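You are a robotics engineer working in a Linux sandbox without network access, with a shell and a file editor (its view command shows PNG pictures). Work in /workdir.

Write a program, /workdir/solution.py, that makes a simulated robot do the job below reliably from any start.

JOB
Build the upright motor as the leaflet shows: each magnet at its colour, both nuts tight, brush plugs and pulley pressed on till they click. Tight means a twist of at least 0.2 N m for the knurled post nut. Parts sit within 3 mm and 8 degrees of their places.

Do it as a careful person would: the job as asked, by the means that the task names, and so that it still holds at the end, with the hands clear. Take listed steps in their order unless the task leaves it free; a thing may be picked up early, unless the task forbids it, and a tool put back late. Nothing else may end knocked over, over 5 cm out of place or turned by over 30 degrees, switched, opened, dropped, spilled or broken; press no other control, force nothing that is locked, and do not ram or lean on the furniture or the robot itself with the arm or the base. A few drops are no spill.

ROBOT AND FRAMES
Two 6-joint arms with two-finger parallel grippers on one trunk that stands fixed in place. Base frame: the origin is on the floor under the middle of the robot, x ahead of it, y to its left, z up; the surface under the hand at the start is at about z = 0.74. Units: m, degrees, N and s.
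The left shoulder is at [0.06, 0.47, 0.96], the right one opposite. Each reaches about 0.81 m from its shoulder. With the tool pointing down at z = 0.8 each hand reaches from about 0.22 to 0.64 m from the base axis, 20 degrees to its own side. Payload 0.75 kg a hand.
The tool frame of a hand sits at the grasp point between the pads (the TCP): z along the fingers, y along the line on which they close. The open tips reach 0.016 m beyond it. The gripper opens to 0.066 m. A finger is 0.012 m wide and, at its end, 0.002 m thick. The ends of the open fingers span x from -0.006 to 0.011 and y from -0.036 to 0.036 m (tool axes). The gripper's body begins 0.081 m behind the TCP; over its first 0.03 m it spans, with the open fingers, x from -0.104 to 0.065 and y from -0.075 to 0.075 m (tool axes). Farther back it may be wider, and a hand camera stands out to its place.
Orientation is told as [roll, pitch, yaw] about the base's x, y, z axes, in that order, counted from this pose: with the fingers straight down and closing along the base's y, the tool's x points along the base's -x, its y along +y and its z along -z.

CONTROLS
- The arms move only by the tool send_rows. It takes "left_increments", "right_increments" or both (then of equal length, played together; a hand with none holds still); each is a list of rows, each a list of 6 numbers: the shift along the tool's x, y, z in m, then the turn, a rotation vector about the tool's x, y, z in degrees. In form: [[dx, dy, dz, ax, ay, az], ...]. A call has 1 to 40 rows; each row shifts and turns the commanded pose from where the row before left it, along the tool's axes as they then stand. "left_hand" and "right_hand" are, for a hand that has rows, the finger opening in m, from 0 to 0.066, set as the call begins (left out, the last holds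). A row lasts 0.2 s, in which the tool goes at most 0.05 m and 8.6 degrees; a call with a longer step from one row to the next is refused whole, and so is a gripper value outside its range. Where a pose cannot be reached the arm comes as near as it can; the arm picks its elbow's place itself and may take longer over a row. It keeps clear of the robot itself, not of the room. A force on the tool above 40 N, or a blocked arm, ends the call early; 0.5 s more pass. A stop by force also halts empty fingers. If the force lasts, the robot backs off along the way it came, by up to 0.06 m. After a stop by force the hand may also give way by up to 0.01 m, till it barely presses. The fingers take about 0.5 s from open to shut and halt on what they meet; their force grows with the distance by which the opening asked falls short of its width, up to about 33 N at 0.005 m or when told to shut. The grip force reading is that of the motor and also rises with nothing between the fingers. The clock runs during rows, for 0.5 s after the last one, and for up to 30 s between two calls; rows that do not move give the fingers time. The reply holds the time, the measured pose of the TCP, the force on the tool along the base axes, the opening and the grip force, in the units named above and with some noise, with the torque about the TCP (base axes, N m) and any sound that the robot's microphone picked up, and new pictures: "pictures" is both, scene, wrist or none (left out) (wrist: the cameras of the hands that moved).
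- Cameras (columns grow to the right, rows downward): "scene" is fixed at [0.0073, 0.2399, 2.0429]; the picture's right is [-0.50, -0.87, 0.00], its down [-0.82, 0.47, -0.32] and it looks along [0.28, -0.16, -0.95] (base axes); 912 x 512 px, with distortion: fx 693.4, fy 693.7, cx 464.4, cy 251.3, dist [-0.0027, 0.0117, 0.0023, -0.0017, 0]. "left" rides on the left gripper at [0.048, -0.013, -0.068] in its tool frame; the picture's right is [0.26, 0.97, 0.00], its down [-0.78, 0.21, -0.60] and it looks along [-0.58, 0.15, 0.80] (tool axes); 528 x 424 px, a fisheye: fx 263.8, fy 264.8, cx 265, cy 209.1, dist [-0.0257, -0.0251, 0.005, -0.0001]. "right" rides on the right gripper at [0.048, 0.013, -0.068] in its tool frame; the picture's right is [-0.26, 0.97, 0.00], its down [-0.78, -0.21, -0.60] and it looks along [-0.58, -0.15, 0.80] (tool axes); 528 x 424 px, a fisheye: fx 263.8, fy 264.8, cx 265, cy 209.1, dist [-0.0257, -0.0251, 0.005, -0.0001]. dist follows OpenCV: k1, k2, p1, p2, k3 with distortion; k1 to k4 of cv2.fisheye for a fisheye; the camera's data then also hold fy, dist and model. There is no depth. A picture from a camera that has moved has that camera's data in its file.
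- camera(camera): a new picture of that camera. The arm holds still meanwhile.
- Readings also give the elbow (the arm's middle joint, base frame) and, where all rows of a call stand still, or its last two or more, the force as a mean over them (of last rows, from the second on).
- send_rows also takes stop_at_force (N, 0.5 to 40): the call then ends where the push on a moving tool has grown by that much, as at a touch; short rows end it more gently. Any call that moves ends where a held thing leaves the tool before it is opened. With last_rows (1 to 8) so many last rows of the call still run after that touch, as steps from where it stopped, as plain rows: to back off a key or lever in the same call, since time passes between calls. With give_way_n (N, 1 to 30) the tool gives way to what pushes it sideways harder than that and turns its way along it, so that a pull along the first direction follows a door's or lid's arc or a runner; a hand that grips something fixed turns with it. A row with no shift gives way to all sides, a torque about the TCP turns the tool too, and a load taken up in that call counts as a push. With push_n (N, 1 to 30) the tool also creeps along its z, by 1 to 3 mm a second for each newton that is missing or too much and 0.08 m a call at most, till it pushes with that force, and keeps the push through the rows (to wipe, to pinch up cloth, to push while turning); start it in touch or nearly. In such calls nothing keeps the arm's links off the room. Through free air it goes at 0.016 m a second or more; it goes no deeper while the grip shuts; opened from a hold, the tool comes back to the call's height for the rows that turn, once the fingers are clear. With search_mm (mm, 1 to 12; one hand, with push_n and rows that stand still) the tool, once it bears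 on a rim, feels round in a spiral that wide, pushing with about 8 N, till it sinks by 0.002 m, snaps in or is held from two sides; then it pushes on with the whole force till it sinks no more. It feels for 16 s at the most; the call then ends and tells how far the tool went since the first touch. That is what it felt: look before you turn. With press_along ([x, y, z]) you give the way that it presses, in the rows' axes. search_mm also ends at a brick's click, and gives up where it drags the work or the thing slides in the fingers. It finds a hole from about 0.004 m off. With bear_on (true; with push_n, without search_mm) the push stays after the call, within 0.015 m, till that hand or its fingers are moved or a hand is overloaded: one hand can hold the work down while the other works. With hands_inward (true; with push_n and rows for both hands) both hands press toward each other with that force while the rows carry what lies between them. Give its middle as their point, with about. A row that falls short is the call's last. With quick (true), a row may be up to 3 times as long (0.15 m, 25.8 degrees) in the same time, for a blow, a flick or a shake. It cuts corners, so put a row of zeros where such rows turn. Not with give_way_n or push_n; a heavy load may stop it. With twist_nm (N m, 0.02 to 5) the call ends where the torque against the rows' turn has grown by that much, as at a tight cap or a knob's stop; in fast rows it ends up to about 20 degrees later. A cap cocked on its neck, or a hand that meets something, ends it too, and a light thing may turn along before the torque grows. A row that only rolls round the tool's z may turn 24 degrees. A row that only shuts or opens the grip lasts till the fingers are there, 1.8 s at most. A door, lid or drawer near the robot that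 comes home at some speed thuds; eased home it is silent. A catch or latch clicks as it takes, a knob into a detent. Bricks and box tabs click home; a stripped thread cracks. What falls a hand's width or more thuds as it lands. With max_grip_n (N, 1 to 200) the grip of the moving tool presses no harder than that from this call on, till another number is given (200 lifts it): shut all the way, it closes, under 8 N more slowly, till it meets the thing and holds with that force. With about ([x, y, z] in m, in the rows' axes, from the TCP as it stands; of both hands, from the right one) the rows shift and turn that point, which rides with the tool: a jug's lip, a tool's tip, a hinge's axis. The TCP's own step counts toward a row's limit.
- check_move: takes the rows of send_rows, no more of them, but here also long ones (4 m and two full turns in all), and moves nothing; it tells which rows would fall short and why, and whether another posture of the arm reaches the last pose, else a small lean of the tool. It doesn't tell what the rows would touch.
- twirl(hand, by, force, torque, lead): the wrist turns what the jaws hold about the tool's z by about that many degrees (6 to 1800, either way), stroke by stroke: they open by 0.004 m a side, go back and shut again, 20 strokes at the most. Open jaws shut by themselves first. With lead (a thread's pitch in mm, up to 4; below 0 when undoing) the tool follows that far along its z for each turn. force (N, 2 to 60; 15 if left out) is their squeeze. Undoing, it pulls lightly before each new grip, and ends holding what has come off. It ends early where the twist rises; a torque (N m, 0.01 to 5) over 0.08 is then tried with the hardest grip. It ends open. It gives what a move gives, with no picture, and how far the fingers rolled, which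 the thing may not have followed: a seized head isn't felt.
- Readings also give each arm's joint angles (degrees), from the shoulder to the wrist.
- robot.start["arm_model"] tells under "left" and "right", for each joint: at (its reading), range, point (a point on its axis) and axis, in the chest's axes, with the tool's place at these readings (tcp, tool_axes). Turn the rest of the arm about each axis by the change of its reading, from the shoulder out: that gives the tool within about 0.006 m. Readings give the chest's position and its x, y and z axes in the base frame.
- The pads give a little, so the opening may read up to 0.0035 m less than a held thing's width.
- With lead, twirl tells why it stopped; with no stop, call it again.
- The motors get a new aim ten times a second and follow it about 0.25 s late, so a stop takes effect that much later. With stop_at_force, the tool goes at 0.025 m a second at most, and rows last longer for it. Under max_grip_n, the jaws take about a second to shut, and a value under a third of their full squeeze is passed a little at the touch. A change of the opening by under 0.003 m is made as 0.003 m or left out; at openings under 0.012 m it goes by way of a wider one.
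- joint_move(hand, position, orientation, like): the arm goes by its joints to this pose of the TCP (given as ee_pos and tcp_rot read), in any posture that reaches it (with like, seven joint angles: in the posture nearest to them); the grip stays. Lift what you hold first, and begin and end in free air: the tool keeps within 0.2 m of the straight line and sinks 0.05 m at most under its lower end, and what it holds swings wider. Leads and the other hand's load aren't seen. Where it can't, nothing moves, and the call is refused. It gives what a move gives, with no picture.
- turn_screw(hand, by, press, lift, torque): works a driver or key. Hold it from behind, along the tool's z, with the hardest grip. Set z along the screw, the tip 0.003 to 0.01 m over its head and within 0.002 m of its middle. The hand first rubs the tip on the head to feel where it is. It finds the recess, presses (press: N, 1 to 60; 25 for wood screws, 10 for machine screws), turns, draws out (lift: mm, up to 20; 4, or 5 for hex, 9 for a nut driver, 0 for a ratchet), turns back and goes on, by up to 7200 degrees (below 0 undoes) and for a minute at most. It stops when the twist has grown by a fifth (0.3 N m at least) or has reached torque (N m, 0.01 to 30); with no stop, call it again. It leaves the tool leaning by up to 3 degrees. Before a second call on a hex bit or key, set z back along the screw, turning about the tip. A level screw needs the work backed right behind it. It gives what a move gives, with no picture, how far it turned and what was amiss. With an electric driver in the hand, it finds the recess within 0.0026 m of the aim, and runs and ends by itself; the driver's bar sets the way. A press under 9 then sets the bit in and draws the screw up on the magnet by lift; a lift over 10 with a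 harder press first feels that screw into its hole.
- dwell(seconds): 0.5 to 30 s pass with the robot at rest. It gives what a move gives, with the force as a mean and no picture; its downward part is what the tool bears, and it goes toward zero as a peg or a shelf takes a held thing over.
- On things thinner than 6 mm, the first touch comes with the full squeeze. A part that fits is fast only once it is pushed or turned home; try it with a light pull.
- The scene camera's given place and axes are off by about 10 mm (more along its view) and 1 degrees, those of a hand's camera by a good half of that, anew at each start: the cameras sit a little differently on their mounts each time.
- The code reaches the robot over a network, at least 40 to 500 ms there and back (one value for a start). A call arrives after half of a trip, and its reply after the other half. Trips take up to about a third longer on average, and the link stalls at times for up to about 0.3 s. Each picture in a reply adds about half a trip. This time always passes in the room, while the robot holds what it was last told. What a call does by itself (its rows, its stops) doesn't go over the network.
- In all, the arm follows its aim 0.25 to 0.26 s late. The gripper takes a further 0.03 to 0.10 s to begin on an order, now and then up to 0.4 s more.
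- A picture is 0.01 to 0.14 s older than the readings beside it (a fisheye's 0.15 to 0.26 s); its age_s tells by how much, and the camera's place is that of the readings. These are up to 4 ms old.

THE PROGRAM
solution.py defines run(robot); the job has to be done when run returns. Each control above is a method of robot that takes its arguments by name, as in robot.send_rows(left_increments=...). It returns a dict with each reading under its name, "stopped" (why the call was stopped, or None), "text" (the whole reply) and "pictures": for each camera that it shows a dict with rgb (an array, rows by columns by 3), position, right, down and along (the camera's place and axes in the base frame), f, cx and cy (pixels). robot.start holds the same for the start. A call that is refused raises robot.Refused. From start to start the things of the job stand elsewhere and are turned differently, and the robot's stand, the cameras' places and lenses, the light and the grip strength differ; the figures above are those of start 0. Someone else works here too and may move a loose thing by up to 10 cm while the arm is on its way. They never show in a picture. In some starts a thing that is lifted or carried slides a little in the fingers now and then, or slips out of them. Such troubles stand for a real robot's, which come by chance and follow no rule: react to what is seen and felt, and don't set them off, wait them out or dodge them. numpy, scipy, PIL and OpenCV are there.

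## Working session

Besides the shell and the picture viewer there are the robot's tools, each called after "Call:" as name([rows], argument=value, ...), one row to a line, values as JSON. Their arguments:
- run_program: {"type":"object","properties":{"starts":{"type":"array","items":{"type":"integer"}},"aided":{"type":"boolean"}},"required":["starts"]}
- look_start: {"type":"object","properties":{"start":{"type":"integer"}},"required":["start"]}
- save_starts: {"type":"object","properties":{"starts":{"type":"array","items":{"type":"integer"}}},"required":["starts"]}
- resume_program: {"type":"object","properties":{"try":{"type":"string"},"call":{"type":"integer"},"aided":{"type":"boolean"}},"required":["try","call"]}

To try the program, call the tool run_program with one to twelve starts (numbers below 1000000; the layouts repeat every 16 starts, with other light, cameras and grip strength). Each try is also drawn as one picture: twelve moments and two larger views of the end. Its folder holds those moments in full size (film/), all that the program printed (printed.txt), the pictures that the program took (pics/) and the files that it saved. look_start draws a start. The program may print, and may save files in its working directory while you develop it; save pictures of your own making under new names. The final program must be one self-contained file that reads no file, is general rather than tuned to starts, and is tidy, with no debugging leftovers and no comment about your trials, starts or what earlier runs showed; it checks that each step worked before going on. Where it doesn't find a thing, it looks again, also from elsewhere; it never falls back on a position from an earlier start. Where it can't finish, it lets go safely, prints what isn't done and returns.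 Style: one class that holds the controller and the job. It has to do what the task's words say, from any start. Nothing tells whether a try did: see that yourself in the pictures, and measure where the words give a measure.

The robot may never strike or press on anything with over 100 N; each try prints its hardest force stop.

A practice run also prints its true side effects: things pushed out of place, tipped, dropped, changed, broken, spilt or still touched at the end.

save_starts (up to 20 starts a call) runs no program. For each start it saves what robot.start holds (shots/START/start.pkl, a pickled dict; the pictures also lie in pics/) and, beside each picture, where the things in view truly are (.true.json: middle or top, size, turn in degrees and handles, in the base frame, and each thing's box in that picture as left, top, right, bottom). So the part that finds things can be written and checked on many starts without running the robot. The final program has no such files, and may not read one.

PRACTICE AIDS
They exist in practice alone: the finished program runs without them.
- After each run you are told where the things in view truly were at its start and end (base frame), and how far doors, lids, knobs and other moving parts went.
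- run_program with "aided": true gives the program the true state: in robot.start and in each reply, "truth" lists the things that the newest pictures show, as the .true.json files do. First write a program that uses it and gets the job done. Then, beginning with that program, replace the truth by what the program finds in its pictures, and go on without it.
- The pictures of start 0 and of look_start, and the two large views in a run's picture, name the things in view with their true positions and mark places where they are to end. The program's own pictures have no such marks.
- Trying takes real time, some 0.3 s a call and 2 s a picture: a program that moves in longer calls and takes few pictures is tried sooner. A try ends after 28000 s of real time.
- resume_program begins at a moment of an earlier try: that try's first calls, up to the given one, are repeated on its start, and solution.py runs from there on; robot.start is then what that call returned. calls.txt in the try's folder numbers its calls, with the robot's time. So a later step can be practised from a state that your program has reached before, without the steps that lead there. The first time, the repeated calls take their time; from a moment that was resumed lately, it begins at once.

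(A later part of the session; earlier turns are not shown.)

```bash
cd /workdir && cat src/e_control.py
```

```text
# ------------------------------------------------------------------ the controller and the job

WIDE_OPEN = 66.0
DECK_FRONT, DECK_TOP = 173.0, 866.0
JOINT_OFFSET_SPREAD = np.array([2.0, 1, 1, 3, 2, 3])
JOINT_STIFFNESS = np.array([43, 265, 227, 78, 37, 10.4])  # N m a radian
JOINT_READINESS = np.array([0.12, 0.08, 1, 1, 1, 1])  # waist and shoulder hardly follow small steps
SET_DOWN_COST = 5.0
NUT_OPENING, TIGHT = 36.0, 0.3


def cheapest_chain(start, table, seat):
    """Stances (station, carry, place) from the start to the seat, with up to two stops on the table between."""
    relay = table.costs.min(2)
    remaining, onward = [seat.costs.min((1, 2))], []
    for _ in range(2):
        onward.append(relay + remaining[-1][:, None])
        remaining.append((relay + onward[-1].min(0)).min(1) + SET_DOWN_COST)
    totals = start.costs.min((1, 2)) + np.array(remaining)
    if totals.min() == np.inf:
        return None
    stops, carry = np.unravel_index(totals.argmin(), totals.shape)
    chain = [(start, carry, 0)]
    for costs in onward[:stops][::-1]:
        place = (relay[carry] + costs.min(0)).argmin()
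        chain += [(table, carry, place), (table, costs[:, place].argmin(), place)]
        carry = chain[-1][1]
    return chain + [(seat, carry, 0)]


class MotorBuilder:
    """Drives both arms and puts the motor together. A step that goes wrong raises a RuntimeError."""

    def __init__(self, robot):
        self.robot, self.reply = robot, robot.start
        self.table, self.foot, self.area = 740.0, None, None
        self.oriented, self.surveys, self.sightings = False, 0, []
        self.clicked = False
        self.parts = {name: Record(name=name, kind=kind, seat=seat, mouths=mouths, pose=None, last_seen=None, fitted=False)
                      for name, kind, seat, mouths in (*STEPS, ('parts block', BLOCK, None, None))}
        self.arms = {}
        chest = shift(*np.multiply(robot.start['chest position'], 1000))
        for hand in HANDS:
            shoulder = apply(chest, np.multiply(robot.start['arm_model'][hand]['point'][1], 1000))
            self.arms[hand] = Record(shoulder=shoulder, offsets=np.zeros(6), command=self.reading(hand),
                                     mount=self.camera_mount(hand), held=None, parked=False)

    # ---------------------------------------------------------- readings

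    def reading(self, hand):
        pose = shift(*np.multiply(self.reply[hand + '_ee_pos'], 1000))
        pose[:3, :3] = Rotation.from_euler('xyz', self.reply[hand + '_tcp_rot'], degrees=True).as_matrix()
        return pose @ POINTING_DOWN

    def angles(self, hand):
        """The joint angles as the motors read them."""
        return joints(self.arms[hand].shoulder, self.reading(hand))

    def aims(self, hand):
        """The joint angles as they are commanded."""
        return joints(self.arms[hand].shoulder, self.arms[hand].command)

    def tool(self, hand):
        """Where the tool truly is."""
        arm = self.arms[hand]
        return forward(arm.shoulder, self.angles(hand) + arm.offsets)

    def carried(self, hand):
        """The true pose of what the hand holds."""
        return self.tool(hand) @ invert(self.arms[hand].held.grip)

    def opening(self, hand):
        return 1000 * self.reply[hand + '_gripper_width']

    def camera_mount(self, hand):
        """The camera's true pose on the tool."""
        picture = self.reply['pictures'][hand]
        camera = shift(*np.multiply(picture['position'], 1000))
        camera[:3, :3] = Rotation.from_matrix(np.transpose([picture[k] for k in ('right', 'down', 'along')])).as_matrix()
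        return locate_camera(picture, invert(self.reading(hand)) @ camera, self.opening(hand))

    def look(self, hand):
        self.send(hand, [], pictures='wrist')
        view = make_view(self.reply['pictures'][hand])
        view.hand, view.angles, view.jaws = hand, self.angles(hand), fingers(self.opening(hand))
        return self.situate(view)

    def situate(self, view):
        """Sets where a picture was taken from, by what is now known of the arm."""
        arm = self.arms[view.hand]
        tool = forward(arm.shoulder, view.angles + arm.offsets)
        view.camera, view.obstacles = tool @ arm.mount, [(view.jaws, tool)]
        return view

    # ---------------------------------------------------------- motion

    def play(self, hand, rows, end, opening=None, **options):
        """Plays rows that lead the command to the pose end. Tells why the robot stopped them, if it did."""
        arm = self.arms[hand]
        options[hand + '_increments'] = (np.array(rows, float) / [1000, 1000, 1000, 1, 1, 1]).tolist()
        if opening is not None:
            options[hand + '_hand'] = float(np.clip(opening, 0, WIDE_OPEN)) / 1000
        try:
            self.reply = self.robot.send_rows(**options)
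        except self.robot.Refused as refusal:
            raise RuntimeError(f'a move was refused: {refusal}') from refusal
        stopped = self.reply['stopped']
        arm.command, arm.parked = self.reading(hand) if stopped else end, False
        self.clicked |= any(sound in str(self.reply.get('heard')) for sound in ('snap', 'click'))
        self.debug('stopped', None, None, None, stopped) if stopped else None
        self.debug('heard', None, None, None, self.reply['heard']) if self.reply.get('heard') else None
        self.debug('reach', None, None, None, [l for l in self.reply['text'].split('\n') if 'reach' in l]) if 'out of reach' in self.reply['text'] else None
        if arm.held and self.opening(hand) < max(arm.held.width - 5, 1):
            part, arm.held = arm.held, None
            self.lose(part, self.tool(hand), 'is not between the fingers any more')
        return stopped

    def send(self, hand, path, rest=1, may_stop=False, **options):
        """Plays a path of joint angles, given as the motors are to read them. Tells whether it ran to its end."""
        arm = self.arms[hand]
        waypoints, commands = [arm.command, *(forward(arm.shoulder, q) for q in path)], []
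        for a, b in zip(waypoints, waypoints[1:]):
            step = to_six(invert(a) @ b)
            count = int(max(length(step[:3]) / 45, length(step[3:]) / 8)) + 1
            commands += [blend(a, b, (i + 1) / count) for i in range(count)]
        commands += waypoints[-1:] * rest
        for first in range(0, len(commands), 40):
            rows, reached = [], arm.command
            for command in commands[first:first + 40]:
                step = to_six(invert(reached) @ command)
                rows.append(np.r_[step[:3].round(1), step[3:].round(2)])  # as the robot rounds them
                reached = reached @ from_six(rows[-1])
            stopped = self.play(hand, rows, reached, **options)
            if stopped and not may_stop:
                raise RuntimeError(f'the {hand} arm was {stopped}')
            if stopped:
                return False
        return True

    def roll(self, hand, angle, step, wait=0, **options):
        """Turns the wrist alone, after waiting some rows for the fingers. Tells why it was stopped, if it was."""
        q, count = self.aims(hand), int(abs(angle) / step) + 1
        each = round(angle / count, 2)
        stopped = self.play(hand, [[0] * 6] * wait + [[0, 0, 0, 0, 0, each]] * count,
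                            self.arms[hand].command @ turn('z', each * count), **options)
        if stopped:
            self.send(hand, [np.r_[q[:5], self.angles(hand)[5]]], rest=0, may_stop=True)
        return stopped

    def squeeze(self, hand, opening, **options):
        self.send(hand, [], rest=4, opening=opening, **options)

    def reachable(self, hand, tool, reach=590):
        """The pose, drawn toward the shoulder as far as is needed to reach it."""
        wrist = apply(tool, [0, 0, -WRIST_TO_TCP]) - self.arms[hand].shoulder
        spare = min(np.sqrt(reach ** 2 - wrist[2] ** 2) / length(wrist[:2]) - 1, 0)
        return shift(*(spare * wrist[:2])) @ tool

    def aloft(self, hand, tool):
        """The pose, raised until the hand and what it holds pass over everything on the table."""
        points = skin_of(fingers(WIDE_OPEN) + HOUSING)
        held = self.arms[hand].held
        if held:
            points = np.vstack([points, apply(invert(held.grip), held.kind.skin)])
        return self.reachable(hand, shift(z=max(self.table + 132 - apply(tool, points)[:, 2].min(), 0)) @ tool)

    def travel(self, hand, goal, opening=None, rest=1):
        """Goes up, across and down to a true pose. The fingers take a new opening only when they are up."""
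        arm = self.arms[hand]

        def upright_way(tool):
            heights = np.arange(0, self.aloft(hand, tool)[2, 3] - tool[2, 3], 14)
            return [joints(arm.shoulder, self.reachable(hand, shift(z=z) @ tool, 594)) - arm.offsets for z in heights]

        start = self.tool(hand)
        ends = [joints(arm.shoulder, self.aloft(hand, tool)) for tool in (start, goal)]
        count = int(np.abs(ends[1] - ends[0]) @ [1 / 3, 1 / 5, 1 / 5, 1 / 9, 1 / 9, 1 / 9]) + 2
        across = [joints(arm.shoulder, self.aloft(hand, forward(arm.shoulder, q))) - arm.offsets
                  for q in np.linspace(*ends, count)]
        up = upright_way(start)[1:] + across[:1]
        if opening is not None and len(up) > 1:
            self.send(hand, up, rest=0)
            up = []
        self.send(hand, up + across + upright_way(goal)[::-1], rest=rest, opening=opening)

    def park(self, hand):
        side = HANDS[hand]
        if not self.arms[hand].parked:
            self.travel(hand, shift(300, side * 420, self.table + 260) @ turn('z', -side * 12) @ POINTING_DOWN, rest=0)
            self.arms[hand].parked = True

    def make_way_for(self, hand):
        for other in HANDS:
            if other != hand:
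                self.park(other)

    def nearer_hand(self, pose):
        return min(HANDS, key=lambda hand: length(pose[:2, 3] - self.arms[hand].shoulder[:2]))

    def look_at(self, hand, place, distance, bearing=0, slant=25, roll=0):
        """Takes a picture from the shoulder's side that has a place on the table in its clear part."""
        arm, target = self.arms[hand], np.array([max(place[0], 240), place[1], self.table])
        facing = turn('z', heading(target - arm.shoulder) + HANDS[hand] * bearing)
        for lean in range(slant - 20, 50, 3):
            tool = facing @ turn('y', -lean) @ turn('z', roll) @ POINTING_DOWN
            sight = apply(tool @ turn('y', -20), [0, 0, distance])
            tool[:3, 3] = target - sight - apply(tool, arm.mount[:3, 3])
            tool[:3, 3] += sight / sight[2] * max(self.table + 155 - tool[2, 3], 0)
            if length(apply(tool, [0, 0, -WRIST_TO_TCP]) - arm.shoulder) < 575:
                break
        self.make_way_for(hand)
        self.travel(hand, tool, WIDE_OPEN)
        return self.look(hand)

    # ---------------------------------------------------------- fine motion

    def glide(self, hand, goal, pace=8.0, **options):
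        """Moves straight to a true pose, taking the joints' present lag along."""
        shoulder, start = self.arms[hand].shoulder, self.tool(hand)
        lag = self.aims(hand) - joints(shoulder, start)
        way = to_six(invert(start) @ goal)
        count = int(max(length(way[:3]) / pace, length(way[3:]) / 5)) + 1
        shares = np.linspace(0, 1, count + 1)[1:]
        self.send(hand, [joints(shoulder, blend(start, goal, share)) + lag for share in shares], **options)

    def lift(self, hand, height):
        self.glide(hand, self.reachable(hand, shift(z=height) @ self.tool(hand), 596), pace=5)

    def settle(self, hand, goal, tolerance=1.2, tries=5, point=FINGERTIP):
        """Corrects the arm in free air until a point on the tool is where it lies in a true pose."""
        arm = self.arms[hand]
        for _ in range(tries):
            off = to_six(invert(goal @ shift(*point)) @ self.tool(hand) @ shift(*point))
            if length(off[:3]) < tolerance and length(off[3:5]) < 1 and abs(off[5]) < tolerance / 2:
                return
            if length(off[:3]) < 4 and length(off[3:5]) < 1:
                self.bounce(hand, self.steer(hand, self.aims(hand), point, -0.7 * goal[:3, :3] @ off[:3], -0.7 * off[5]))
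            else:
                self.bounce(hand, self.aims(hand) + 0.8 * (joints(arm.shoulder, goal) - arm.offsets - self.angles(hand)))
        self.debug('unsettled', None, None, None, to_six(invert(goal @ shift(*point)) @ self.tool(hand) @ shift(*point)))

    def steer(self, hand, q, point, way, spin=0.0):
        """Joint angles that move a point on the tool a short way and spin the tool, by the joints that follow best."""
        shoulder = self.arms[hand].shoulder
        at = forward(shoulder, q) @ shift(*point)
        rates = np.transpose([to_six(invert(at) @ forward(shoulder, q + 0.01 * unit) @ shift(*point)) for unit in np.eye(6)])
        wanted = np.r_[way @ at[:3, :3] * 4 / max(length(way), 4), spin]
        return q + JOINT_READINESS * np.linalg.lstsq(100 * rates[[0, 1, 2, 5]] * JOINT_READINESS, wanted, rcond=None)[0]

    def bounce(self, hand, q, height=22.0):
        """Comes down onto the joint angles from above, which takes up the play and repeats better than a small step."""
        shoulder = self.arms[hand].shoulder
        up = joints(shoulder, self.reachable(hand, shift(z=height) @ forward(shoulder, q), 600)) - q
        self.send(hand, [q + share * up for share in (1, 1, 1, 0.7, 0.45, 0.3, 0.15, 0)], give_way_n=30)

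    def loaded(self, hand, q, point, force):
        """Joint aims that make the arm, stopped at the angles q, press down with a force at a point on the tool."""
        shoulder = self.arms[hand].shoulder
        levers = [apply(forward(shoulder, q + 0.01 * unit) - forward(shoulder, q), point)[2] for unit in np.eye(6)]
        return q - np.degrees(force * np.array(levers) / np.radians(10) / JOINT_STIFFNESS)

    # ---------------------------------------------------------- planning

    def strain(self, hand, tools):
        """How awkward tool poses are for an arm; infinite where it cannot work."""
        shoulder = self.arms[hand].shoulder
        q, reach = joints(shoulder, tools), length(tools[..., :3, 3] - WRIST_TO_TCP * tools[..., :3, 2] - shoulder)
        cost = ((np.maximum(reach - 550, 0) / 25) ** 2 + (np.maximum(40 - q[..., 4], 0) / 15) ** 2
                + (q[..., 3] / 100) ** 2 + (q[..., 5] / 130) ** 2 + 7.5 * (1 + tools[..., 2, 2]) + 30 * tools[..., 2, 1] ** 2)
        lowest = (tools[..., 2, :3] @ HOUSING_CORNERS.T).min(-1) + tools[..., 2, 3]
        works = ((reach < 592) & (reach > 250) & (q[..., 4] > 18) & (q[..., 4] < 118) & (np.abs(q[..., 3]) < 130)
                 & (np.abs(q[..., 5]) < 165) & (lowest > self.table + 10))
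        return np.where(works, cost, np.inf)

    def scenery(self, without=None):
        """The bodies that stand on the table, with their poses."""
        return [(FOOT, self.foot)] + [(part.kind.body, part.pose) for part in self.parts.values()
                                      if part is not without and part.pose is not None]

    def cloud(self, without):
        return np.vstack([apply(pose, skin_of(body)) for body, pose in self.scenery(without)])

    def crowding(self, hand, tool, opening, cloud):
        """The cost of having the hand so near to the robot's own body and to other things."""
        arm, jaws = self.arms[hand], fingers(opening)
        points = apply(forward(arm.shoulder, joints(arm.shoulder, tool) - arm.offsets), skin_of(jaws + HOUSING))
        if ((points[:, 0] < DECK_FRONT) & (points[:, 2] < DECK_TOP)).any():
            return np.inf
        room = min(clearance(jaws, tool, cloud), clearance(HOUSING, tool, cloud) - 4)
        return np.inf if room < 1.2 else (max(7 - room, 0) / 2.5) ** 2

    def free_opening(self, hand, tool, part):
        """How wide the fingers can open round a part without coming near anything else."""
        cloud = self.cloud(part)
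        openings = [min(part.width + spare, WIDE_OPEN) for spare in (26, 20, 15, 11, 8, 5)]
        return min(openings, key=lambda opening: min(self.crowding(hand, tool, opening, cloud), 20 + opening)
                   - opening * (0.125 - abs(tool[2, 1])))

    def free_places(self, part, rest):
        """The part's poses in this rest on bare table, within the area that the parts came from."""
        radius = length(apply(rest, part.kind.skin)[:, :2]).max()
        spots = self.foot[:2, 3] + lattice((300, 300), (30, 30))
        spots = spots[self.area.find_simplex(spots) >= 0]
        spots = spots[KDTree(self.cloud(part)[:, :2]).query(spots)[0] > radius + 25]
        yaws = (0,) if turns_freely(part.kind, rest) else range(0, 360, 20)
        return [shift(*spot, self.table) @ turn('z', yaw) @ rest for spot in spots for yaw in yaws]

    def route(self, part, rest):
        """The next carry of a part: to its seat, or to a place on the table, in this rest, from which it gets there.

        The chain of stances is chosen by strain; crowding, which takes longer to reckon, is added for those chosen.
        """
        kind, cloud = part.kind, self.cloud(part)
        carries = list(carries_for(kind, tilt(part.pose) > 45))

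        def station(poses, rise, spare, inexact):
            costs = [np.maximum(*(self.strain(carry.hand, shift(z=z) @ poses @ carry.grip) for z in (0, rise)))
                     + (0 if carry.exact else inexact) for carry in carries]
            return Record(poses=poses, costs=np.array(costs), spare=spare, checked=set())

        places = self.free_places(part, rest)
        start = station(equivalents(kind, [part.pose], range(-32, 33, 8)), 40, 8, 1)
        table = station(equivalents(kind, places), 40, 10, 1) if places else start
        seat = station(equivalents(kind, [shift(z=3) @ self.foot @ part.seat]), part.mouths[0][0] - part.seat[2, 3] + 11,
                       5, np.inf)
        settled = False
        while not settled:
            chain, settled = cheapest_chain(start, table, seat), True
            if not chain:
                return None
            for stop, i, place in chain:
                stance, carry = (i, place, stop.costs[i, place].argmin()), carries[i]
                if stance not in stop.checked:
                    tool = stop.poses[stance[1:]] @ carry.grip
                    stop.costs[stance] += self.crowding(carry.hand, tool, carry.width + stop.spare, cloud)
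                    stop.checked.add(stance)
                    settled = False
        plan = carries[chain[0][1]]
        plan.start, plan.end = (stop.poses[place, stop.costs[i, place].argmin()] for stop, i, place in chain[:2])
        plan.seat = invert(self.foot) @ shift(z=-3) @ plan.end if chain[1][0] is seat else None
        self.debug('route', None, None, None, (part.name, [(carries[c].hand[0], round(float(stop.costs[c, p].min()), 1)) for stop, c, p in chain], tilt(plan.start @ plan.grip @ POINTING_DOWN), tilt(plan.end @ plan.grip @ POINTING_DOWN), plan.width))
        return plan

    def plan_carry(self, part):
        """Plans for a part. Where that cannot be taken, a loose one of the same kind takes its turn."""
        twins = [other for other in self.parts.values()
                 if other.kind is part.kind and other is not part and other.pose is not None and not other.fitted]
        for twin in (part, *twins):
            part.pose, twin.pose = twin.pose, part.pose
            for rest in sorted(part.kind.rests, key=lambda pose: length(pose[2, :3] - part.pose[2, :3])):
                plan = self.route(part, rest)
                if plan:
                    return plan
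        raise RuntimeError(f'no arm can take the {part.name} to its place')

    def stance_over(self, part, point, opening):
        """The hand and tool pose that most easily bring the fingertips to a true point on a fitted part."""
        cloud, best = self.cloud(part), (np.inf, None, None)
        options = [(hand, shift(*point) @ turn('z', bearing) @ turn('y', -lean) @ POINTING_DOWN @ shift(*-FINGERTIP))
                   for hand in HANDS for bearing in range(0, 360, 15) for lean in range(0, 31, 5)]
        for cost, hand, tool in sorted(((self.strain(*option), *option) for option in options), key=lambda row: row[0]):
            if cost < best[0]:
                best = min(best, (cost + self.crowding(hand, tool, opening, cloud), hand, tool), key=lambda row: row[0])
        if best[1] is None:
            raise RuntimeError(f'no arm can reach the {part.name} on the motor')
        return best[1:]
```

```bash
cd /workdir && cat src/f_seeing.py
```

```text
    # ---------------------------------------------------------- finding things

    def debug(self, *a): pass

    def note_sighting(self, view, pose):
        """Adds a view of the foot, then solves for the foot's place and for both arms' joint offsets."""
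        self.sightings.append((view.hand, view.angles, invert(view.camera) @ pose))

        def unpack(x):
            return shift(*x[:3]) @ turn('z', x[3]), {'left': x[4:10], 'right': x[10:]}

        def errors(x):
            foot, offsets = unpack(x)
            found = [(x[2] - 740) / 3, x[4:10] / JOINT_OFFSET_SPREAD, x[10:] / JOINT_OFFSET_SPREAD]
            for hand, q, seen in self.sightings:
                arm = self.arms[hand]
                error = to_six(invert(foot) @ forward(arm.shoulder, q + offsets[hand]) @ arm.mount @ seen)
                found.append(error / [0.5, 0.5, 0.5, 0.25, 0.25, 0.2])
            return np.hstack(found)

        start = np.r_[pose[:3, 3], heading(pose[:2, 0]), self.arms['left'].offsets, self.arms['right'].offsets]
        foot, offsets = unpack(least_squares(errors, start, loss='soft_l1', f_scale=2).x)
        self.move_motor(foot)
        self.table = foot[2, 3]
        for hand in HANDS:
            self.arms[hand].offsets = offsets[hand]

    def move_motor(self, foot):
        for part in self.parts.values():
            if part.fitted:
                part.pose = foot @ invert(self.foot) @ part.pose
        self.foot = foot

    def find_foot(self, hand):
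        middle = np.array([430, 0]) if self.foot is None else self.foot[:2, 3]
        for offset in ((0, 0), (0, 130), (0, -130), (-100, 0), (100, 0)):
            view = self.look_at(hand, middle + offset, 290)
            found = spot_foot(view, self.table)
            self.debug('spot', None, FOOT, found, hand)
            if found.support > 0.6 and found.seen > 100:
                self.note_sighting(view, found.pose)
                return view
        raise RuntimeError('the motor foot is nowhere to be seen')

    def survey(self, hand):
        """Pictures of this arm's side of the table. Those that show the foot tell how far the joints lie from their readings."""
        round_foot = [((0, 0), 235, 0, 35, 50), ((0, 0), 235, 0, 35, -50), ((0, 0), 240, -20, 45, 0), ((0, 0), 240, 20, 25, 0)]
        veer = (0, 25, -25)[self.surveys % 3]
        round_table = [((x, HANDS[hand] * y), 250, 0, 17 + x // 20, veer)
                       for x, y in ((140, 60), (-140, 30), (-150, 130), (-140, 230), (0, 230), (140, 220))]
        views = [self.find_foot(hand)]
        for offset, *stance in round_foot + round_table:
            views.append(self.look_at(hand, self.foot[:2, 3] + offset, *stance))
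            found = refit_foot(views[-1], self.foot, 8, self.scenery()[1:])
            self.debug('calibrate', None, FOOT, found, to_six(invert(self.foot) @ found.pose))
            if found.support > 0.7 and found.seen > 100:
                self.note_sighting(views[-1], found.pose)
        if sum(sighting[0] == hand for sighting in self.sightings) < 5:
            raise RuntimeError('the motor foot is not seen in one place from all sides')
        return views

    def get_bearings(self):
        """Calibrates both arms and finds all loose parts."""
        loose = [part for part in self.parts.values() if not part.fitted]
        for part in loose:
            part.pose = part.last_seen = None
        self.oriented, self.sightings = False, []
        views = self.survey('right') + self.survey('left')
        self.spot_parts([self.situate(view) for view in views], loose, self.foot[:2, 3] + [15, 15], (230, 315))
        self.oriented, self.surveys = True, self.surveys + 1
        if self.area is None:
            places = [pose[:2, 3] for _, pose in self.scenery()]
            self.area = Delaunay(np.vstack([places, self.foot[:2, 3] + lattice((100, 150), (100, 150))]))

    def spot_parts(self, views, parts, middle, span):
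        """Finds loose parts within a span round a place: the large ones first, and each in its usual rest first."""
        corner, size = middle - span, (2 * np.array(span) / CELL).astype(int)
        plan_at = cache(lambda height: edge_plan(views, corner, size, self.table + height))
        for usual, part in product((True, False), sorted(parts, key=lambda part: -len(part.kind.skin))):
            kind, others = part.kind, self.scenery()
            rests = kind.rests[:1] + [shift(z=kind.sunk)] * bool(kind.sunk) if usual else kind.rests[1:]
            if part.pose is not None or not rests:
                continue
            free = np.ones(size, np.float32)
            for body, pose in others:
                if body is not BLOCK.body:
                    cells = ((apply(pose, skin_of(body))[:, :2] - corner) / CELL).astype(np.int32)
                    cv2.fillConvexPoly(free, cv2.convexHull(cells[:, ::-1].copy()), 0)
            found = max((examine(views, kind, shift(*corner, self.table) @ pose, others)
                         for rest in rests for pose in likely_places(plan_at, free, kind, rest)), key=lambda rated: rated.merit)
            self.debug('spotted', None, None, found, (part.name, found.merit, apply(invert(self.foot) @ found.pose, kind.middle), tilt(found.pose)))
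            if found.merit > 0.48:
                part.pose = found.pose

    def lose(self, part, near, how):
        part.pose, part.last_seen, part.fitted = None, near, False
        raise RuntimeError(f'the {part.name} {how}')

    def find(self, part):
        """Makes sure that the foot and this part are known, and looks for what has gone astray."""
        for lost in self.parts.values():
            if self.oriented and lost.last_seen is not None:
                hand, near, lost.last_seen = self.nearer_hand(lost.last_seen), lost.last_seen[:2, 3], None
                views = [self.look_at(hand, near + offset, 225, slant=20)
                         for offset in ((50, 60), (50, -60), (-60, -60), (-60, 60))]
                self.spot_parts(views, [lost], near, (150, 150))
        if part.pose is None or not self.oriented:
            self.get_bearings()
        if part.pose is None:
            raise RuntimeError(f'the {part.name} is nowhere to be seen')

    # ---------------------------------------------------------- measuring from near by

    def refit_loose(self, part, view, doubt):
        """Fits a loose part that lies within so many mm of where it was last seen."""
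        others, middle = self.scenery(part), shift(*apply(part.pose, part.kind.middle))
        yaws = (0,) if turns_freely(part.kind, part.pose) else range(-9, 10, 3)
        poses = [middle @ turn('z', yaw) @ invert(middle) @ part.pose for yaw in yaws]
        poses = search([view], part.kind.body, poses, lattice((doubt, doubt, 0), (doubt / 10, doubt / 10, 1)), 1.2, others)
        return fit_resting([view], part.kind, poses[:3], others)

    def confirm(self, part, view, doubt):
        found = self.refit_loose(part, view, doubt)
        self.debug('rest', view, part.kind.body, found, (part.name, to_six(invert(part.pose) @ found.pose)))
        if found.support < 0.55:
            self.lose(part, part.pose, 'is not where it was')
        found.pose[2, 3] = part.pose[2, 3]
        part.pose = found.pose

    def confirm_neighbours(self, part, view):
        """Checks that the loose things in plain sight round a part have not been moved."""
        for other in self.parts.values():
            if other is not part and other.pose is not None and not other.fitted:
                skin = apply(other.pose, other.kind.skin)
                if length(skin.mean(0) - view.camera[:3, 3]) < 260 and in_sight(view, skin, self.scenery(other)).mean() > 0.8:
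                    found = self.refit_loose(other, view, 6)
                    self.debug('neighbour', None, None, found, other.name)
                    if found.support < 0.35:
                        self.lose(other, other.pose, 'is not where it was')

    def refit_held(self, hand, view):
        """Measures how the part sits between the fingers.

        The picture tells little of its distance, so that is kept unless the part has slid up or down.
        """
        arm, tool = self.arms[hand], self.tool(hand)
        part, sight = arm.held, FINGERTIP - arm.mount[:3, 3]
        body, expected, others = part.kind.body, self.carried(hand), self.scenery()
        pivot = tool @ shift(*FINGERTIP) @ turn('y', heading(sight[::-2]))
        poses = [pivot @ turn('y', angle) @ invert(pivot) @ expected for angle in range(-15, 16, 3)]
        poses = search([view], body, poses, lattice((5, 2, 8), (0.5, 0.5, 1)) @ pivot[:3, :3].T, 1.0, others)
        found = best_fit([view], body, [expected, *poses[:4]], [1.5, 0.5, 1.5, 1.5, 3, 2], others, frame=pivot)
        moved, up = (invert(pivot) @ found.pose @ invert(expected) @ pivot)[:3, 3], pivot[2, :3]
        trust = up / np.square([0.4, 2, 1.2])
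        slide = trust @ moved / (trust @ up)
        found = fit([view], body, found.pose, [1.5, 0.5, 0.2, 1.5, 3, 2], others, frame=pivot,
                    prior=shift(z=slide if abs(slide) > 2.2 else 0) @ expected)
        self.debug('held', view, body, found, (to_six(invert(pivot) @ found.pose @ invert(expected) @ pivot), 'loose', moved, 'slide', slide))
        if found.support > 0.5:
            part.grip = invert(found.pose) @ tool
        view.obstacles.append((body, self.carried(hand)))
        return found.support > 0.5

    def refit_motor(self, view):
        """Measures the foot anew, and takes the fitted parts along with it."""
        others = self.scenery()[1:]
        level = shift(*self.foot[:2, 3], self.table) @ turn('z', heading(self.foot[:2, 0]))
        for doubt, yaws in ((4, (0,)), (24, range(-15, 16, 3))):
            shifts = lattice((doubt, doubt, 0), (doubt / 16, doubt / 16, 1))
            pose = search([view], FOOT, [level @ turn('z', yaw) for yaw in yaws], shifts, 1.2, others)[0]
            found = fit([view], FOOT, pose, [2, 2, 0.3, 0.05, 0.05, 1], others)
            self.debug('foot', view if found.support < 0.7 else None, FOOT, found, to_six(invert(self.foot) @ found.pose))
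            if found.seen < 50:
                return
            if found.support > 0.6:
                self.move_motor(found.pose)
                return
        if found.support < 0.45 and found.seen > 100:
            self.oriented = False
            raise RuntimeError('the motor foot is not where it was')

    def refit_host(self, part, view):
        """Measures how a fitted part lies within its play."""
        seat, others = self.foot @ part.seat, self.scenery(part)
        play, lean = (0.2, 3) if part.kind is ARMATURE else (1, 0)
        poses = [seat @ from_six([0, 0, 0, *angles]) for angles in lattice((lean, lean, 0), (1, 1, 1))]
        poses = search([view], part.kind.body, poses, lattice((2 * play, 2 * play, 0), (0.4, 0.4, 1)), 1.0, others)
        spread = [play, play, 0.3, lean + 0.05, lean + 0.05, 1 if part.kind is BRIDGE else 0.01]
        found = best_fit([view], part.kind.body, [part.pose, *poses[:3]], spread, others, prior=seat)
        self.debug('host', view, part.kind.body, found, (part.name, to_six(invert(seat) @ found.pose)))
        if found.support > 0.6 and found.seen > 40:
            part.pose = found.pose

    def gap_under(self, part, view):
        """Measures how far above its seat a part stands in the motor; infinite if it is not seen there."""
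        self.refit_motor(view)
        seat, others = self.foot @ part.seat, self.scenery(part)
        poses = [search([view], part.kind.body, [shift(z=z) @ seat], lattice((2, 2, 1), (0.5, 0.5, 1)), 1.0, others)[0]
                 for z in (0, 3, 6, 9)]
        spread = [0.4, 0.4, 3, 2, 2, 0.01 if part.kind.spins is ALL_ROUND else 4]
        found = best_fit([view], part.kind.body, poses, spread, others, prior=seat)
        self.debug('placed', view, part.kind.body, found, to_six(invert(seat) @ found.pose))
        if found.support < 0.55 or found.seen < 20 or not lines_up(part.kind, seat, found.pose):
            return np.inf
        part.pose = found.pose
        return found.pose[2, 3] - seat[2, 3]

    def check_seated(self, hand, part, proud):
        """Checks from where the hand is, and if need be from elsewhere, that a part is down on its seat."""
        gap = self.gap_under(part, self.look(hand))
        for bearing in (-15, 20):
            if gap > proud + 2.6:
                gap = min(gap, self.gap_under(part, self.look_at(hand, self.foot[:2, 3], 215, bearing, 40)))
        if gap == np.inf:
            self.lose(part, self.foot, 'is not on its seat')
        if gap > proud + 2.6:
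            part.fitted = False
            raise RuntimeError(f'the {part.name} stands {gap:.0f} mm above its seat')
```

```bash
cd /workdir && cat src/g_handling.py; cat dev/rig.py
```

```text
    # ---------------------------------------------------------- taking and putting

    def pick(self, part, plan):
        hand, arm = plan.hand, self.arms[plan.hand]
        part.pose, part.width = plan.start, plan.width
        rise = apply(part.pose, part.kind.skin)[:, 2].max() - apply(part.pose @ plan.grip, FINGERTIP)[2] + 10
        self.make_way_for(hand)
        self.travel(hand, self.reachable(hand, shift(z=rise + 28) @ part.pose @ plan.grip), WIDE_OPEN)
        view = self.look(hand)
        self.confirm(part, view, 12)
        self.confirm_neighbours(part, view)
        goal = part.pose @ plan.grip
        self.glide(hand, shift(z=rise) @ goal, opening=self.free_opening(hand, goal, part))
        self.settle(hand, shift(z=rise) @ goal, 2.0)
        self.confirm(part, self.look(hand), 4)
        goal = part.pose @ plan.grip
        goal[2, 3] += max(self.table + 0.6 - apply(goal, skin_of(fingers(self.opening(hand))))[:, 2].min(), 0)
        self.glide(hand, goal, pace=4)
        self.settle(hand, goal, 2.0, 2)
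        self.debug('at grasp', None, None, None, to_six(invert(goal) @ self.tool(hand)))
        opening = self.opening(hand)
        self.squeeze(hand, 0, max_grip_n=200)
        self.debug('shut', None, None, None, (self.opening(hand), self.reply[hand + '_finger_force']))
        if abs(self.opening(hand) + 1 - part.width) > min(4, part.width / 2 + 0.5):
            self.squeeze(hand, opening)
            self.lose(part, part.pose, 'was not gripped well')
        grip = invert(part.pose) @ self.tool(hand)
        part.grip = grip @ shift(y=(invert(grip) @ plan.grip)[1, 3])
        part.home, part.pose, arm.held = part.pose, None, part
        self.lift(hand, 30)
        self.refit_held(hand, self.look(hand))

    def let_go(self, hand, pose):
        arm = self.arms[hand]
        part, arm.held = arm.held, None
        part.pose = pose
        self.squeeze(hand, self.free_opening(hand, self.tool(hand), part))
        self.lift(hand, 36)

    def set_down(self, hand, pose):
        """Puts the held part on the table."""
        part = self.arms[hand].held
        self.travel(hand, self.reachable(hand, shift(z=25) @ pose @ part.grip))
        self.refit_held(hand, self.look(hand))
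        self.glide(hand, shift(z=8) @ pose @ part.grip)
        self.settle(hand, shift(z=8) @ pose @ part.grip, 2.0, 3)
        self.glide(hand, shift(z=-3) @ pose @ part.grip, pace=2)
        self.debug('set down', None, None, None, to_six(invert(pose) @ self.carried(hand)))
        self.let_go(hand, shift(*self.carried(hand)[:2, 3] - pose[:2, 3]) @ pose)

    def empty_hands(self):
        for hand, arm in self.arms.items():
            if arm.held:
                self.set_down(hand, arm.held.home)

    # ---------------------------------------------------------- putting a part in

    def over_seat(self, seat, height, host=None):
        """The true pose of a part on its way down to its seat, at a height over the table."""
        pose = shift(z=height - seat[2, 3]) @ seat
        result = self.foot @ pose
        if host:
            result[:2, 3] = (self.parts[host].pose @ invert(self.parts[host].seat) @ pose)[:2, 3]
        return result

    def align(self, hand, seat):
        """Holds the part just over its first mouth and measures both anew."""
        part = self.arms[hand].held
        height, _, host = part.mouths[0]
        self.travel(hand, self.reachable(hand, self.over_seat(seat, height + 18, host) @ part.grip, 594))
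        for hover, tolerance in ((12, 2.5), (6, 1.2), (6, 1.2)):
            before = self.over_seat(seat, height + hover, host) @ part.grip
            self.settle(hand, before, tolerance, point=invert(part.grip)[:3, 3])
            view = self.look(hand)
            seen = self.refit_held(hand, view)
            self.refit_motor(view)
            if host:
                self.refit_host(self.parts[host], view)
            change = to_six(invert(before) @ self.over_seat(seat, height + hover, host) @ part.grip)
            if seen and hover == 6 and length(change) < 1.2:
                return
        if not seen:
            raise RuntimeError(f'the {part.name} cannot be made out between the fingers')

    def thread(self, hand, mouth, play, lift, doubt):
        """Pecks about a mouth, a true point, ever deeper, until the held part's lower end sinks in."""
        arm, part = self.arms[hand], self.arms[hand].held
        point, spots = invert(part.grip)[:3, 3], lattice((4.5, 4.5), (0.3, 0.3))
        sight = mouth[:2] - apply(self.tool(hand), arm.mount[:3, 3])[:2]
        belief = np.exp(-0.5 * (length(spots) ** 2 - 0.6 * (spots @ sight / length(sight)) ** 2) / doubt ** 2)
        nearby = length(spots[:, None] - spots) < play
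        at = self.carried(hand)[:3, 3] - mouth
        q = joints(arm.shoulder, shift(z=-5.2 - at[2]) @ arm.command)
        for _ in range(9):
            aim = spots[(nearby @ belief).argmax()]
            q = self.steer(hand, q, point, np.r_[0.7 * (aim - at[:2]), -0.4])
            self.bounce(hand, q, lift)
            at = self.carried(hand)[:3, 3] - mouth
            self.debug('peck', None, None, None, (mouth[2] - self.table, aim, at, self.reply[hand + '_wrist_force']))
            if at[2] < -2.3:
                excess = at[:2] * max(1 - 0.7 * play / length(at[:2]), 0)
                part.grip = invert(shift(*-excess) @ self.carried(hand)) @ self.tool(hand)
                return True
            belief *= 1 - 0.8 * np.exp(-0.5 * (length(spots - at[:2]) / (0.6 * play)) ** 2)
        return False

    def lower(self, hand, goal):
        """Lowers the held part toward a true pose, and tells how far above it the part has stayed."""
        self.glide(hand, shift(*goal[:3, 3] - self.carried(hand)[:3, 3]) @ self.tool(hand), pace=3)
        self.debug('lower', None, None, None, (goal[2, 3] - self.table, self.carried(hand)[:3, 3] - goal[:3, 3], self.reply[hand + '_wrist_force']))
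        return self.carried(hand)[2, 3] - goal[2, 3]

    def enter(self, hand, seat, doubt):
        """Takes the held part through its mouths and down to its seat. Tells whether it is seen to have got there."""
        part = self.arms[hand].held
        top = part.mouths[0][0]
        for height, play, host in part.mouths:
            if height < top and self.lower(hand, self.over_seat(seat, height + 3, host)) > 6:
                return False
            lift = 27 if height == top else min(top - height + 9, 27)
            if not self.thread(hand, self.over_seat(seat, height, host)[:3, 3], play, lift, doubt):
                return False
        for depth in (3, 5):
            self.lower(hand, self.over_seat(seat, seat[2, 3] + part.kind.proud - depth, host))
            self.refit_held(hand, self.look(hand))
            pose = self.foot @ seat
            self.debug('bedded', None, None, None, to_six(invert(pose) @ self.carried(hand)))
            if self.carried(hand)[2, 3] - pose[2, 3] < part.kind.proud + 2.6:
                return lines_up(part.kind, pose, self.carried(hand), 1.5)
        return False

    def put_in(self, hand, seat):
        part, self.clicked = self.arms[hand].held, False
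        for doubt in (0.9, 1.4, 2.0):
            self.align(hand, seat)
            if self.enter(hand, seat, doubt) or self.clicked:
                break
        else:
            raise RuntimeError(f'the {part.name} does not go in')
        if part.kind is PULLEY:
            self.press(hand, apply(invert(part.grip), part.kind.hold), 30)
        part.fitted = True
        self.let_go(hand, self.foot @ shift(z=part.kind.proud) @ part.seat)
        self.check_seated(hand, part, part.kind.proud)

    def bring(self, part):
        """Takes a loose part to its seat, by way of the table where one carry will not do."""
        for _ in range(4):
            plan = self.plan_carry(part)
            self.pick(part, plan)
            if plan.seat is not None:
                self.put_in(plan.hand, plan.seat)
                return
            self.set_down(plan.hand, plan.end)
        raise RuntimeError(f'the {part.name} gets no nearer to its place')

    # ---------------------------------------------------------- pressing home

    def press(self, hand, point, most):
        """Presses down ever harder at a point on the tool, until something clicks."""
        q = self.aims(hand)
        for force in range(5, most + 1, 5):
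            if self.clicked or not self.send(hand, [self.loaded(hand, q, point, force)], rest=2, may_stop=True):
                break
            self.debug('press', None, None, None, (force, apply(invert(self.foot) @ self.tool(hand), point), self.reply[hand + '_wrist_force']))
        self.send(hand, [q], may_stop=True)

    def press_home(self, part):
        """Presses on a part with the fingertips; they straddle the shaft that comes through the pulley."""
        top, opening = [0, 0, 2 * part.kind.middle[2]], 9 if part.kind is PULLEY else 0
        hand, tool = self.stance_over(part, apply(part.pose, top), opening)
        self.make_way_for(hand)
        self.travel(hand, self.reachable(hand, shift(z=30) @ tool), 40)
        self.gap_under(part, self.look(hand))
        tool = shift(*apply(part.pose, top) - apply(tool, FINGERTIP)) @ tool
        self.glide(hand, shift(z=9) @ tool, opening=opening)
        self.settle(hand, shift(z=9) @ tool, tries=7)
        self.glide(hand, shift(z=-2) @ tool, pace=2)
        self.press(hand, FINGERTIP, 45)
        self.lift(hand, 40)
        self.squeeze(hand, 40)
        self.check_seated(hand, part, 0)
        if not self.clicked:
            raise RuntimeError(f'the {part.name} has not clicked')

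    # ---------------------------------------------------------- the nuts

    def nut_stance(self, hand, nut, height):
        """Tool pose with the wrist's axis through a nut and the fingertips at a height, as upright as the arm reaches."""
        shoulder, at = self.arms[hand].shoulder, apply(self.foot, [*nut.seat[:2, 3], height])
        lean = np.degrees(np.arcsin(max(length(at[:2] - shoulder[:2]) - 582, 0) / (WRIST_TO_TCP + FINGERTIP[2])))
        return shift(*at) @ turn('z', heading(at - shoulder)) @ turn('y', -lean) @ POINTING_DOWN @ shift(z=-FINGERTIP[2])

    def wind_back(self, hand, nut):
        """Opens, turns the wrist back for a stroke and corrects what the arm has drifted from the nut."""
        point = FINGERTIP * [0, 0, 1]
        for attempt in range(4):
            off = apply(self.tool(hand), point) - apply(self.nut_stance(hand, nut, 90.5), point)
            if attempt and length(off) < 2:
                break
            q = self.steer(hand, self.aims(hand), point, -0.5 * off)
            self.send(hand, [q], opening=NUT_OPENING)
            self.roll(hand, -140 - q[5], 23, wait=3 if attempt else 0)
        self.debug('centred', None, None, None, (attempt, off))

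    def tighten(self, hand, nut):
        """Turns a nut with the hardest grip, pressing down to hold the foot. Tells whether the twist was reached."""
        aims = self.aims(hand)
        self.roll(hand, -15 - aims[5], 23)
        self.settle(hand, self.nut_stance(hand, nut, 88) @ turn('z', -15) @ shift(-2.5), 1.4)
        self.squeeze(hand, 0, max_grip_n=200)
        q, gripped = self.aims(hand), self.opening(hand) > NUT.width - 4
        self.send(hand, [self.loaded(hand, q, FINGERTIP, 11)], rest=2)
        self.debug('loaded', None, None, None, (self.opening(hand), apply(invert(self.foot) @ self.tool(hand), FINGERTIP), self.reply[hand + '_wrist_force']))
        stopped = self.roll(hand, 36, 1.5, twist_nm=TIGHT)
        self.debug('tightened', None, None, None, (self.opening(hand), self.angles(hand)[5], np.dot(self.reply[hand + '_torque'], self.reading(hand)[:3, 2]), apply(invert(self.foot) @ self.tool(hand), FINGERTIP)))
        self.send(hand, [np.r_[q[:5], self.angles(hand)[5]]], may_stop=True)
        self.squeeze(hand, NUT_OPENING)
        self.bounce(hand, np.r_[aims[:5], self.angles(hand)[5]])
        return gripped and 'torque' in str(stopped)

    def screw_down(self, nut):
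        """Runs a nut down its stud in strokes of a light grip, then tightens it."""
        hand = self.nearer_hand(nut.pose)
        self.make_way_for(hand)
        self.travel(hand, self.reachable(hand, self.nut_stance(hand, nut, 118), 594), NUT_OPENING)
        self.refit_motor(self.look(hand))
        self.glide(hand, self.nut_stance(hand, nut, 95), pace=4)
        self.settle(hand, self.nut_stance(hand, nut, 95), 1.5)
        self.roll(hand, -140 - self.aims(hand)[5], 23, wait=3)  # the arm sags onto its aim while the wrist turns
        signs = 0
        for _ in range(24):
            self.wind_back(hand, nut)
            gap = self.gap_under(nut, self.look(hand))
            if gap == np.inf:
                self.check_seated(hand, nut, NUT.proud)
                raise RuntimeError(f'the {nut.name} was out of sight')
            signs = signs + (gap < 0.5) if gap < 2.5 else 0
            if signs > 2 and self.tighten(hand, nut):
                self.lift(hand, 30)
                self.check_seated(hand, nut, 0)
                return
            if signs > 2:
                self.wind_back(hand, nut)
            signs += 3 * bool(self.roll(hand, 280, 14, wait=7, opening=0, max_grip_n=7, twist_nm=0.06))
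        raise RuntimeError(f'the {nut.name} does not get tight')

    # ---------------------------------------------------------- the job

    def install(self, part):
        """Does one step of the leaflet, and begins it anew after a mishap. Tells whether it is done."""
        for _ in range(6):
            try:
                self.empty_hands()
                self.find(part)
                if not part.fitted:
                    self.bring(part)
                if part.kind.fastening == 'screw':
                    self.screw_down(part)
                elif part.kind.fastening == 'press' and not self.clicked:
                    self.press_home(part)
                return True
            except RuntimeError as mishap:
                print(f'{part.name}: {mishap}')
                self.debug('MISHAP', None, None, None, mishap)
        return False

    def stand_clear(self):
        for _ in range(3):
            try:
                self.empty_hands()
                for hand in HANDS:
                    self.park(hand)
                return
            except RuntimeError as mishap:
                print(f'while standing clear: {mishap}')

    def build(self):
        to_do = [name for name, *_ in STEPS]
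        while to_do and self.install(self.parts[to_do[0]]):
            self.debug('DONE', None, None, None, to_do[0])
            del to_do[0]
        self.stand_clear()
        print('Not done: ' + ', '.join(to_do) if to_do else 'The motor is built.')


def run(robot):
    MotorBuilder(robot).build()
"""dev harness: logs calls, checkpoints the builder"""
import pickle, numpy as np, time, os, cv2, glob
cv2.setNumThreads(1)
np.set_printoptions(precision=2, suppress=True, linewidth=200)
class Logged:
    base=0
    def __init__(s, robot):
        s._r=robot; s.start=robot.start; s.Refused=robot.Refused; s.log=[dict(name='start',kw={},r=robot.start,tag='')]; s.tag=''
    def __getattr__(s,name):
        def f(**kw):
            r=getattr(s._r,name)(**kw); s.log.append(dict(name=name,kw=kw,r=r,tag=s.tag)); return r
        return f
    def save(s): pickle.dump(s.log,open('log.pkl','wb'))
def truth(r,name): return [t for t in r.get('truth',[]) if name in t['name']]
def true_pose(t):
    """pose of a part (my frames) from a truth entry"""
    import motor as m
    c=np.array(t['centre'])*1e3; n=t['name']; yaw=t['yaw']; h=t['size'][2]*1e3
    if 'foot' in n or 'block' in n: yaw+=90
    if 'plug' in n and c[2]<750: return m.shift(*c)@m.turn('z',yaw)@m.turn('y',-90)@m.shift(z=-15.5)
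    if 'plug' in n: h=31
    M=m.shift(*c)@m.turn('z',yaw)@m.shift(z=-h/2)
    return M@m.shift(-19.5) if 'magnet' in n else M
def layout(s):
    import json
    d={}
    for f in glob.glob(f'/workdir/shots/{s%16}/pics/*.true.json'):
        for t in json.load(open(f))['things']:
            if 'centre' in t and 'size' in t: d[(t['name'],tuple(t['centre']))]=t
    return list(d.values())
def true_poses(things,correct=np.eye(4)):
    import motor as m
    out={}
    for name in [s[0] for s in m.STEPS]+['parts block']:
        key={'ring':'yoke ring','left nut':'nut','right nut':'nut','left plug':'brush plug','right plug':'brush plug'}.get(name,name)
        T=sorted([t for t in things if key in t['name']],key=lambda t:-t['centre'][1])
        if T: out[name]=correct@true_pose(T[-1] if 'right' in name else T[0])
    return out
def fill(b,things,correct=np.eye(4)):
    import motor as m
    for k,v in true_poses(things,correct).items(): b.parts[k].pose=v
    b.area=m.Delaunay(np.vstack([[pose[:2,3] for _,pose in b.scenery()],b.foot[:2,3]+m.lattice((100,150),(100,150))]))
def overlay(view,body,pose,others=(),out=420,half=None):
    import motor as m
    _,uv,_,_=m.visible_edges(view,body,pose,others)
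    if not len(uv): uv=np.array([[264.,212]]); half=200
    c=(uv.min(0)+uv.max(0))/2; half=half or (uv.max(0)-uv.min(0)).max()/2+14; s=out/2/half
    im=cv2.warpAffine(view.lens['rgb'][:,:,::-1],np.array([[-s,0,out/2+s*c[0]],[0,-s,out/2+s*c[1]]]),(out,out),flags=cv2.INTER_CUBIC)
    im=(255*(im/255.)**.75).astype(np.uint8)
    for u in uv: cv2.circle(im,tuple(int(v) for v in (out/2-(u-c)*s)*4),3,(0,255,0),-1,cv2.LINE_8,2)
    return im
KINDS='RING RED_MAGNET BLUE_MAGNET ARMATURE COLLAR BRIDGE NUT PLUG PULLEY BLOCK'.split()
def instrument(b,R,folder='dbg'):
    os.makedirs(folder,exist_ok=True); out=open('debug.txt','a')
    def debug(tag,view,body,found,info=None):
        n=len(R.log)-1+R.base; line=f"{n} {tag} "+(f"sup {found.support:.2f} n {found.seen:.0f} " if found is not None else '')+(' '.join(str(x if isinstance(x,(str,list,bool)) else np.round(x,2)) for x in info) if isinstance(info,tuple) else str(info))
        if tag=='DONE':
            line+=f" t={b.reply['time_s']:.0f} "+str([(t['name'][:9],(np.array(t['centre'])*1e3).round().astype(int).tolist(),t['yaw'],t.get('tilt')) for t in [t for l in R.log if l['r'].get('pictures') for t in [l['r'].get('truth',[])]][-1] if (info.split()[-1] in t['name'] or 'foot' in t['name']) and 'centre' in t and 'size' in t])
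        out.write(line+'\n'); out.flush()
        if tag in('DONE','MISHAP','route'): checkpoint(b,R,f'{n:04d}')
        if view is not None:
            im=overlay(view,body,found.pose); cv2.putText(im,f'{n} {tag} {found.support:.2f}',(4,14),0,.5,(0,0,255),1); cv2.imwrite(f"{folder}/{n:04d}_{tag.replace(' ','_')}.jpg",im)
    b.debug=debug
def checkpoint(b,R,name):
    d={k:v for k,v in b.__dict__.items() if k not in('robot','debug','reply')}
    import sys; m=sys.modules[type(b).__module__]
    kinds={id(getattr(m,k)):k for k in KINDS}
    class P(pickle.Pickler):
        def persistent_id(s,o): return kinds.get(id(o))
    with open(f'ck_{name}.pkl','wb') as f: P(f).dump((d,len(R.log)-1+R.base))
def restore(b,R,path):
    import motor as m
    class U(pickle.Unpickler):
        def persistent_load(s,k): return getattr(m,k.upper(),None)
    d,R.base=U(open(path,'rb')).load(); b.__dict__.update(d); b.robot=R; b.reply=R.start
def notes(r): return [l for l in r['text'].split('\n') if not l.startswith(('left_','right_','chest','left joints','right joints'))]
def all_truth(log):
    d={}
    for l in log:
        for t in l['r'].get('truth',[]):
            if 'centre' in t and 'size' in t: d.setdefault((t['name'],tuple(np.round(t['centre'],2))),t)
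    return list(d.values())
def resume(robot,run,n):
    """builder as it stood after call n of an earlier try (held/fitted state is that of the last checkpoint)"""
    import motor as m, dims
    L=dims.log_of(run); b=dims.builder(run,n); n0=b.robot.base; R=Logged(robot); R.base=n
    for l in L[n0+1:n+1]:
        b.reply=l['r']
        for h in m.HANDS:
            if h+'_increments' in l['kw']:
                a=b.arms[h]; a.parked=False
                for row in l['kw'][h+'_increments']: a.command=a.command@m.from_six(np.array(row)*[1e3,1e3,1e3,1,1,1])
                if l['r']['stopped']: a.command=b.reading(h)
    b.robot=R; b.reply=robot.start; instrument(b,R); return b,R
def seen_truth(b,*names): return [(t['name'][:4],(np.array(t['centre'])*1e3).round().astype(int).tolist(),t['yaw']) for t in b.reply.get('truth',[]) if any(n in t['name'] for n in names) and 'centre' in t and t['centre'][2]>.77]
```

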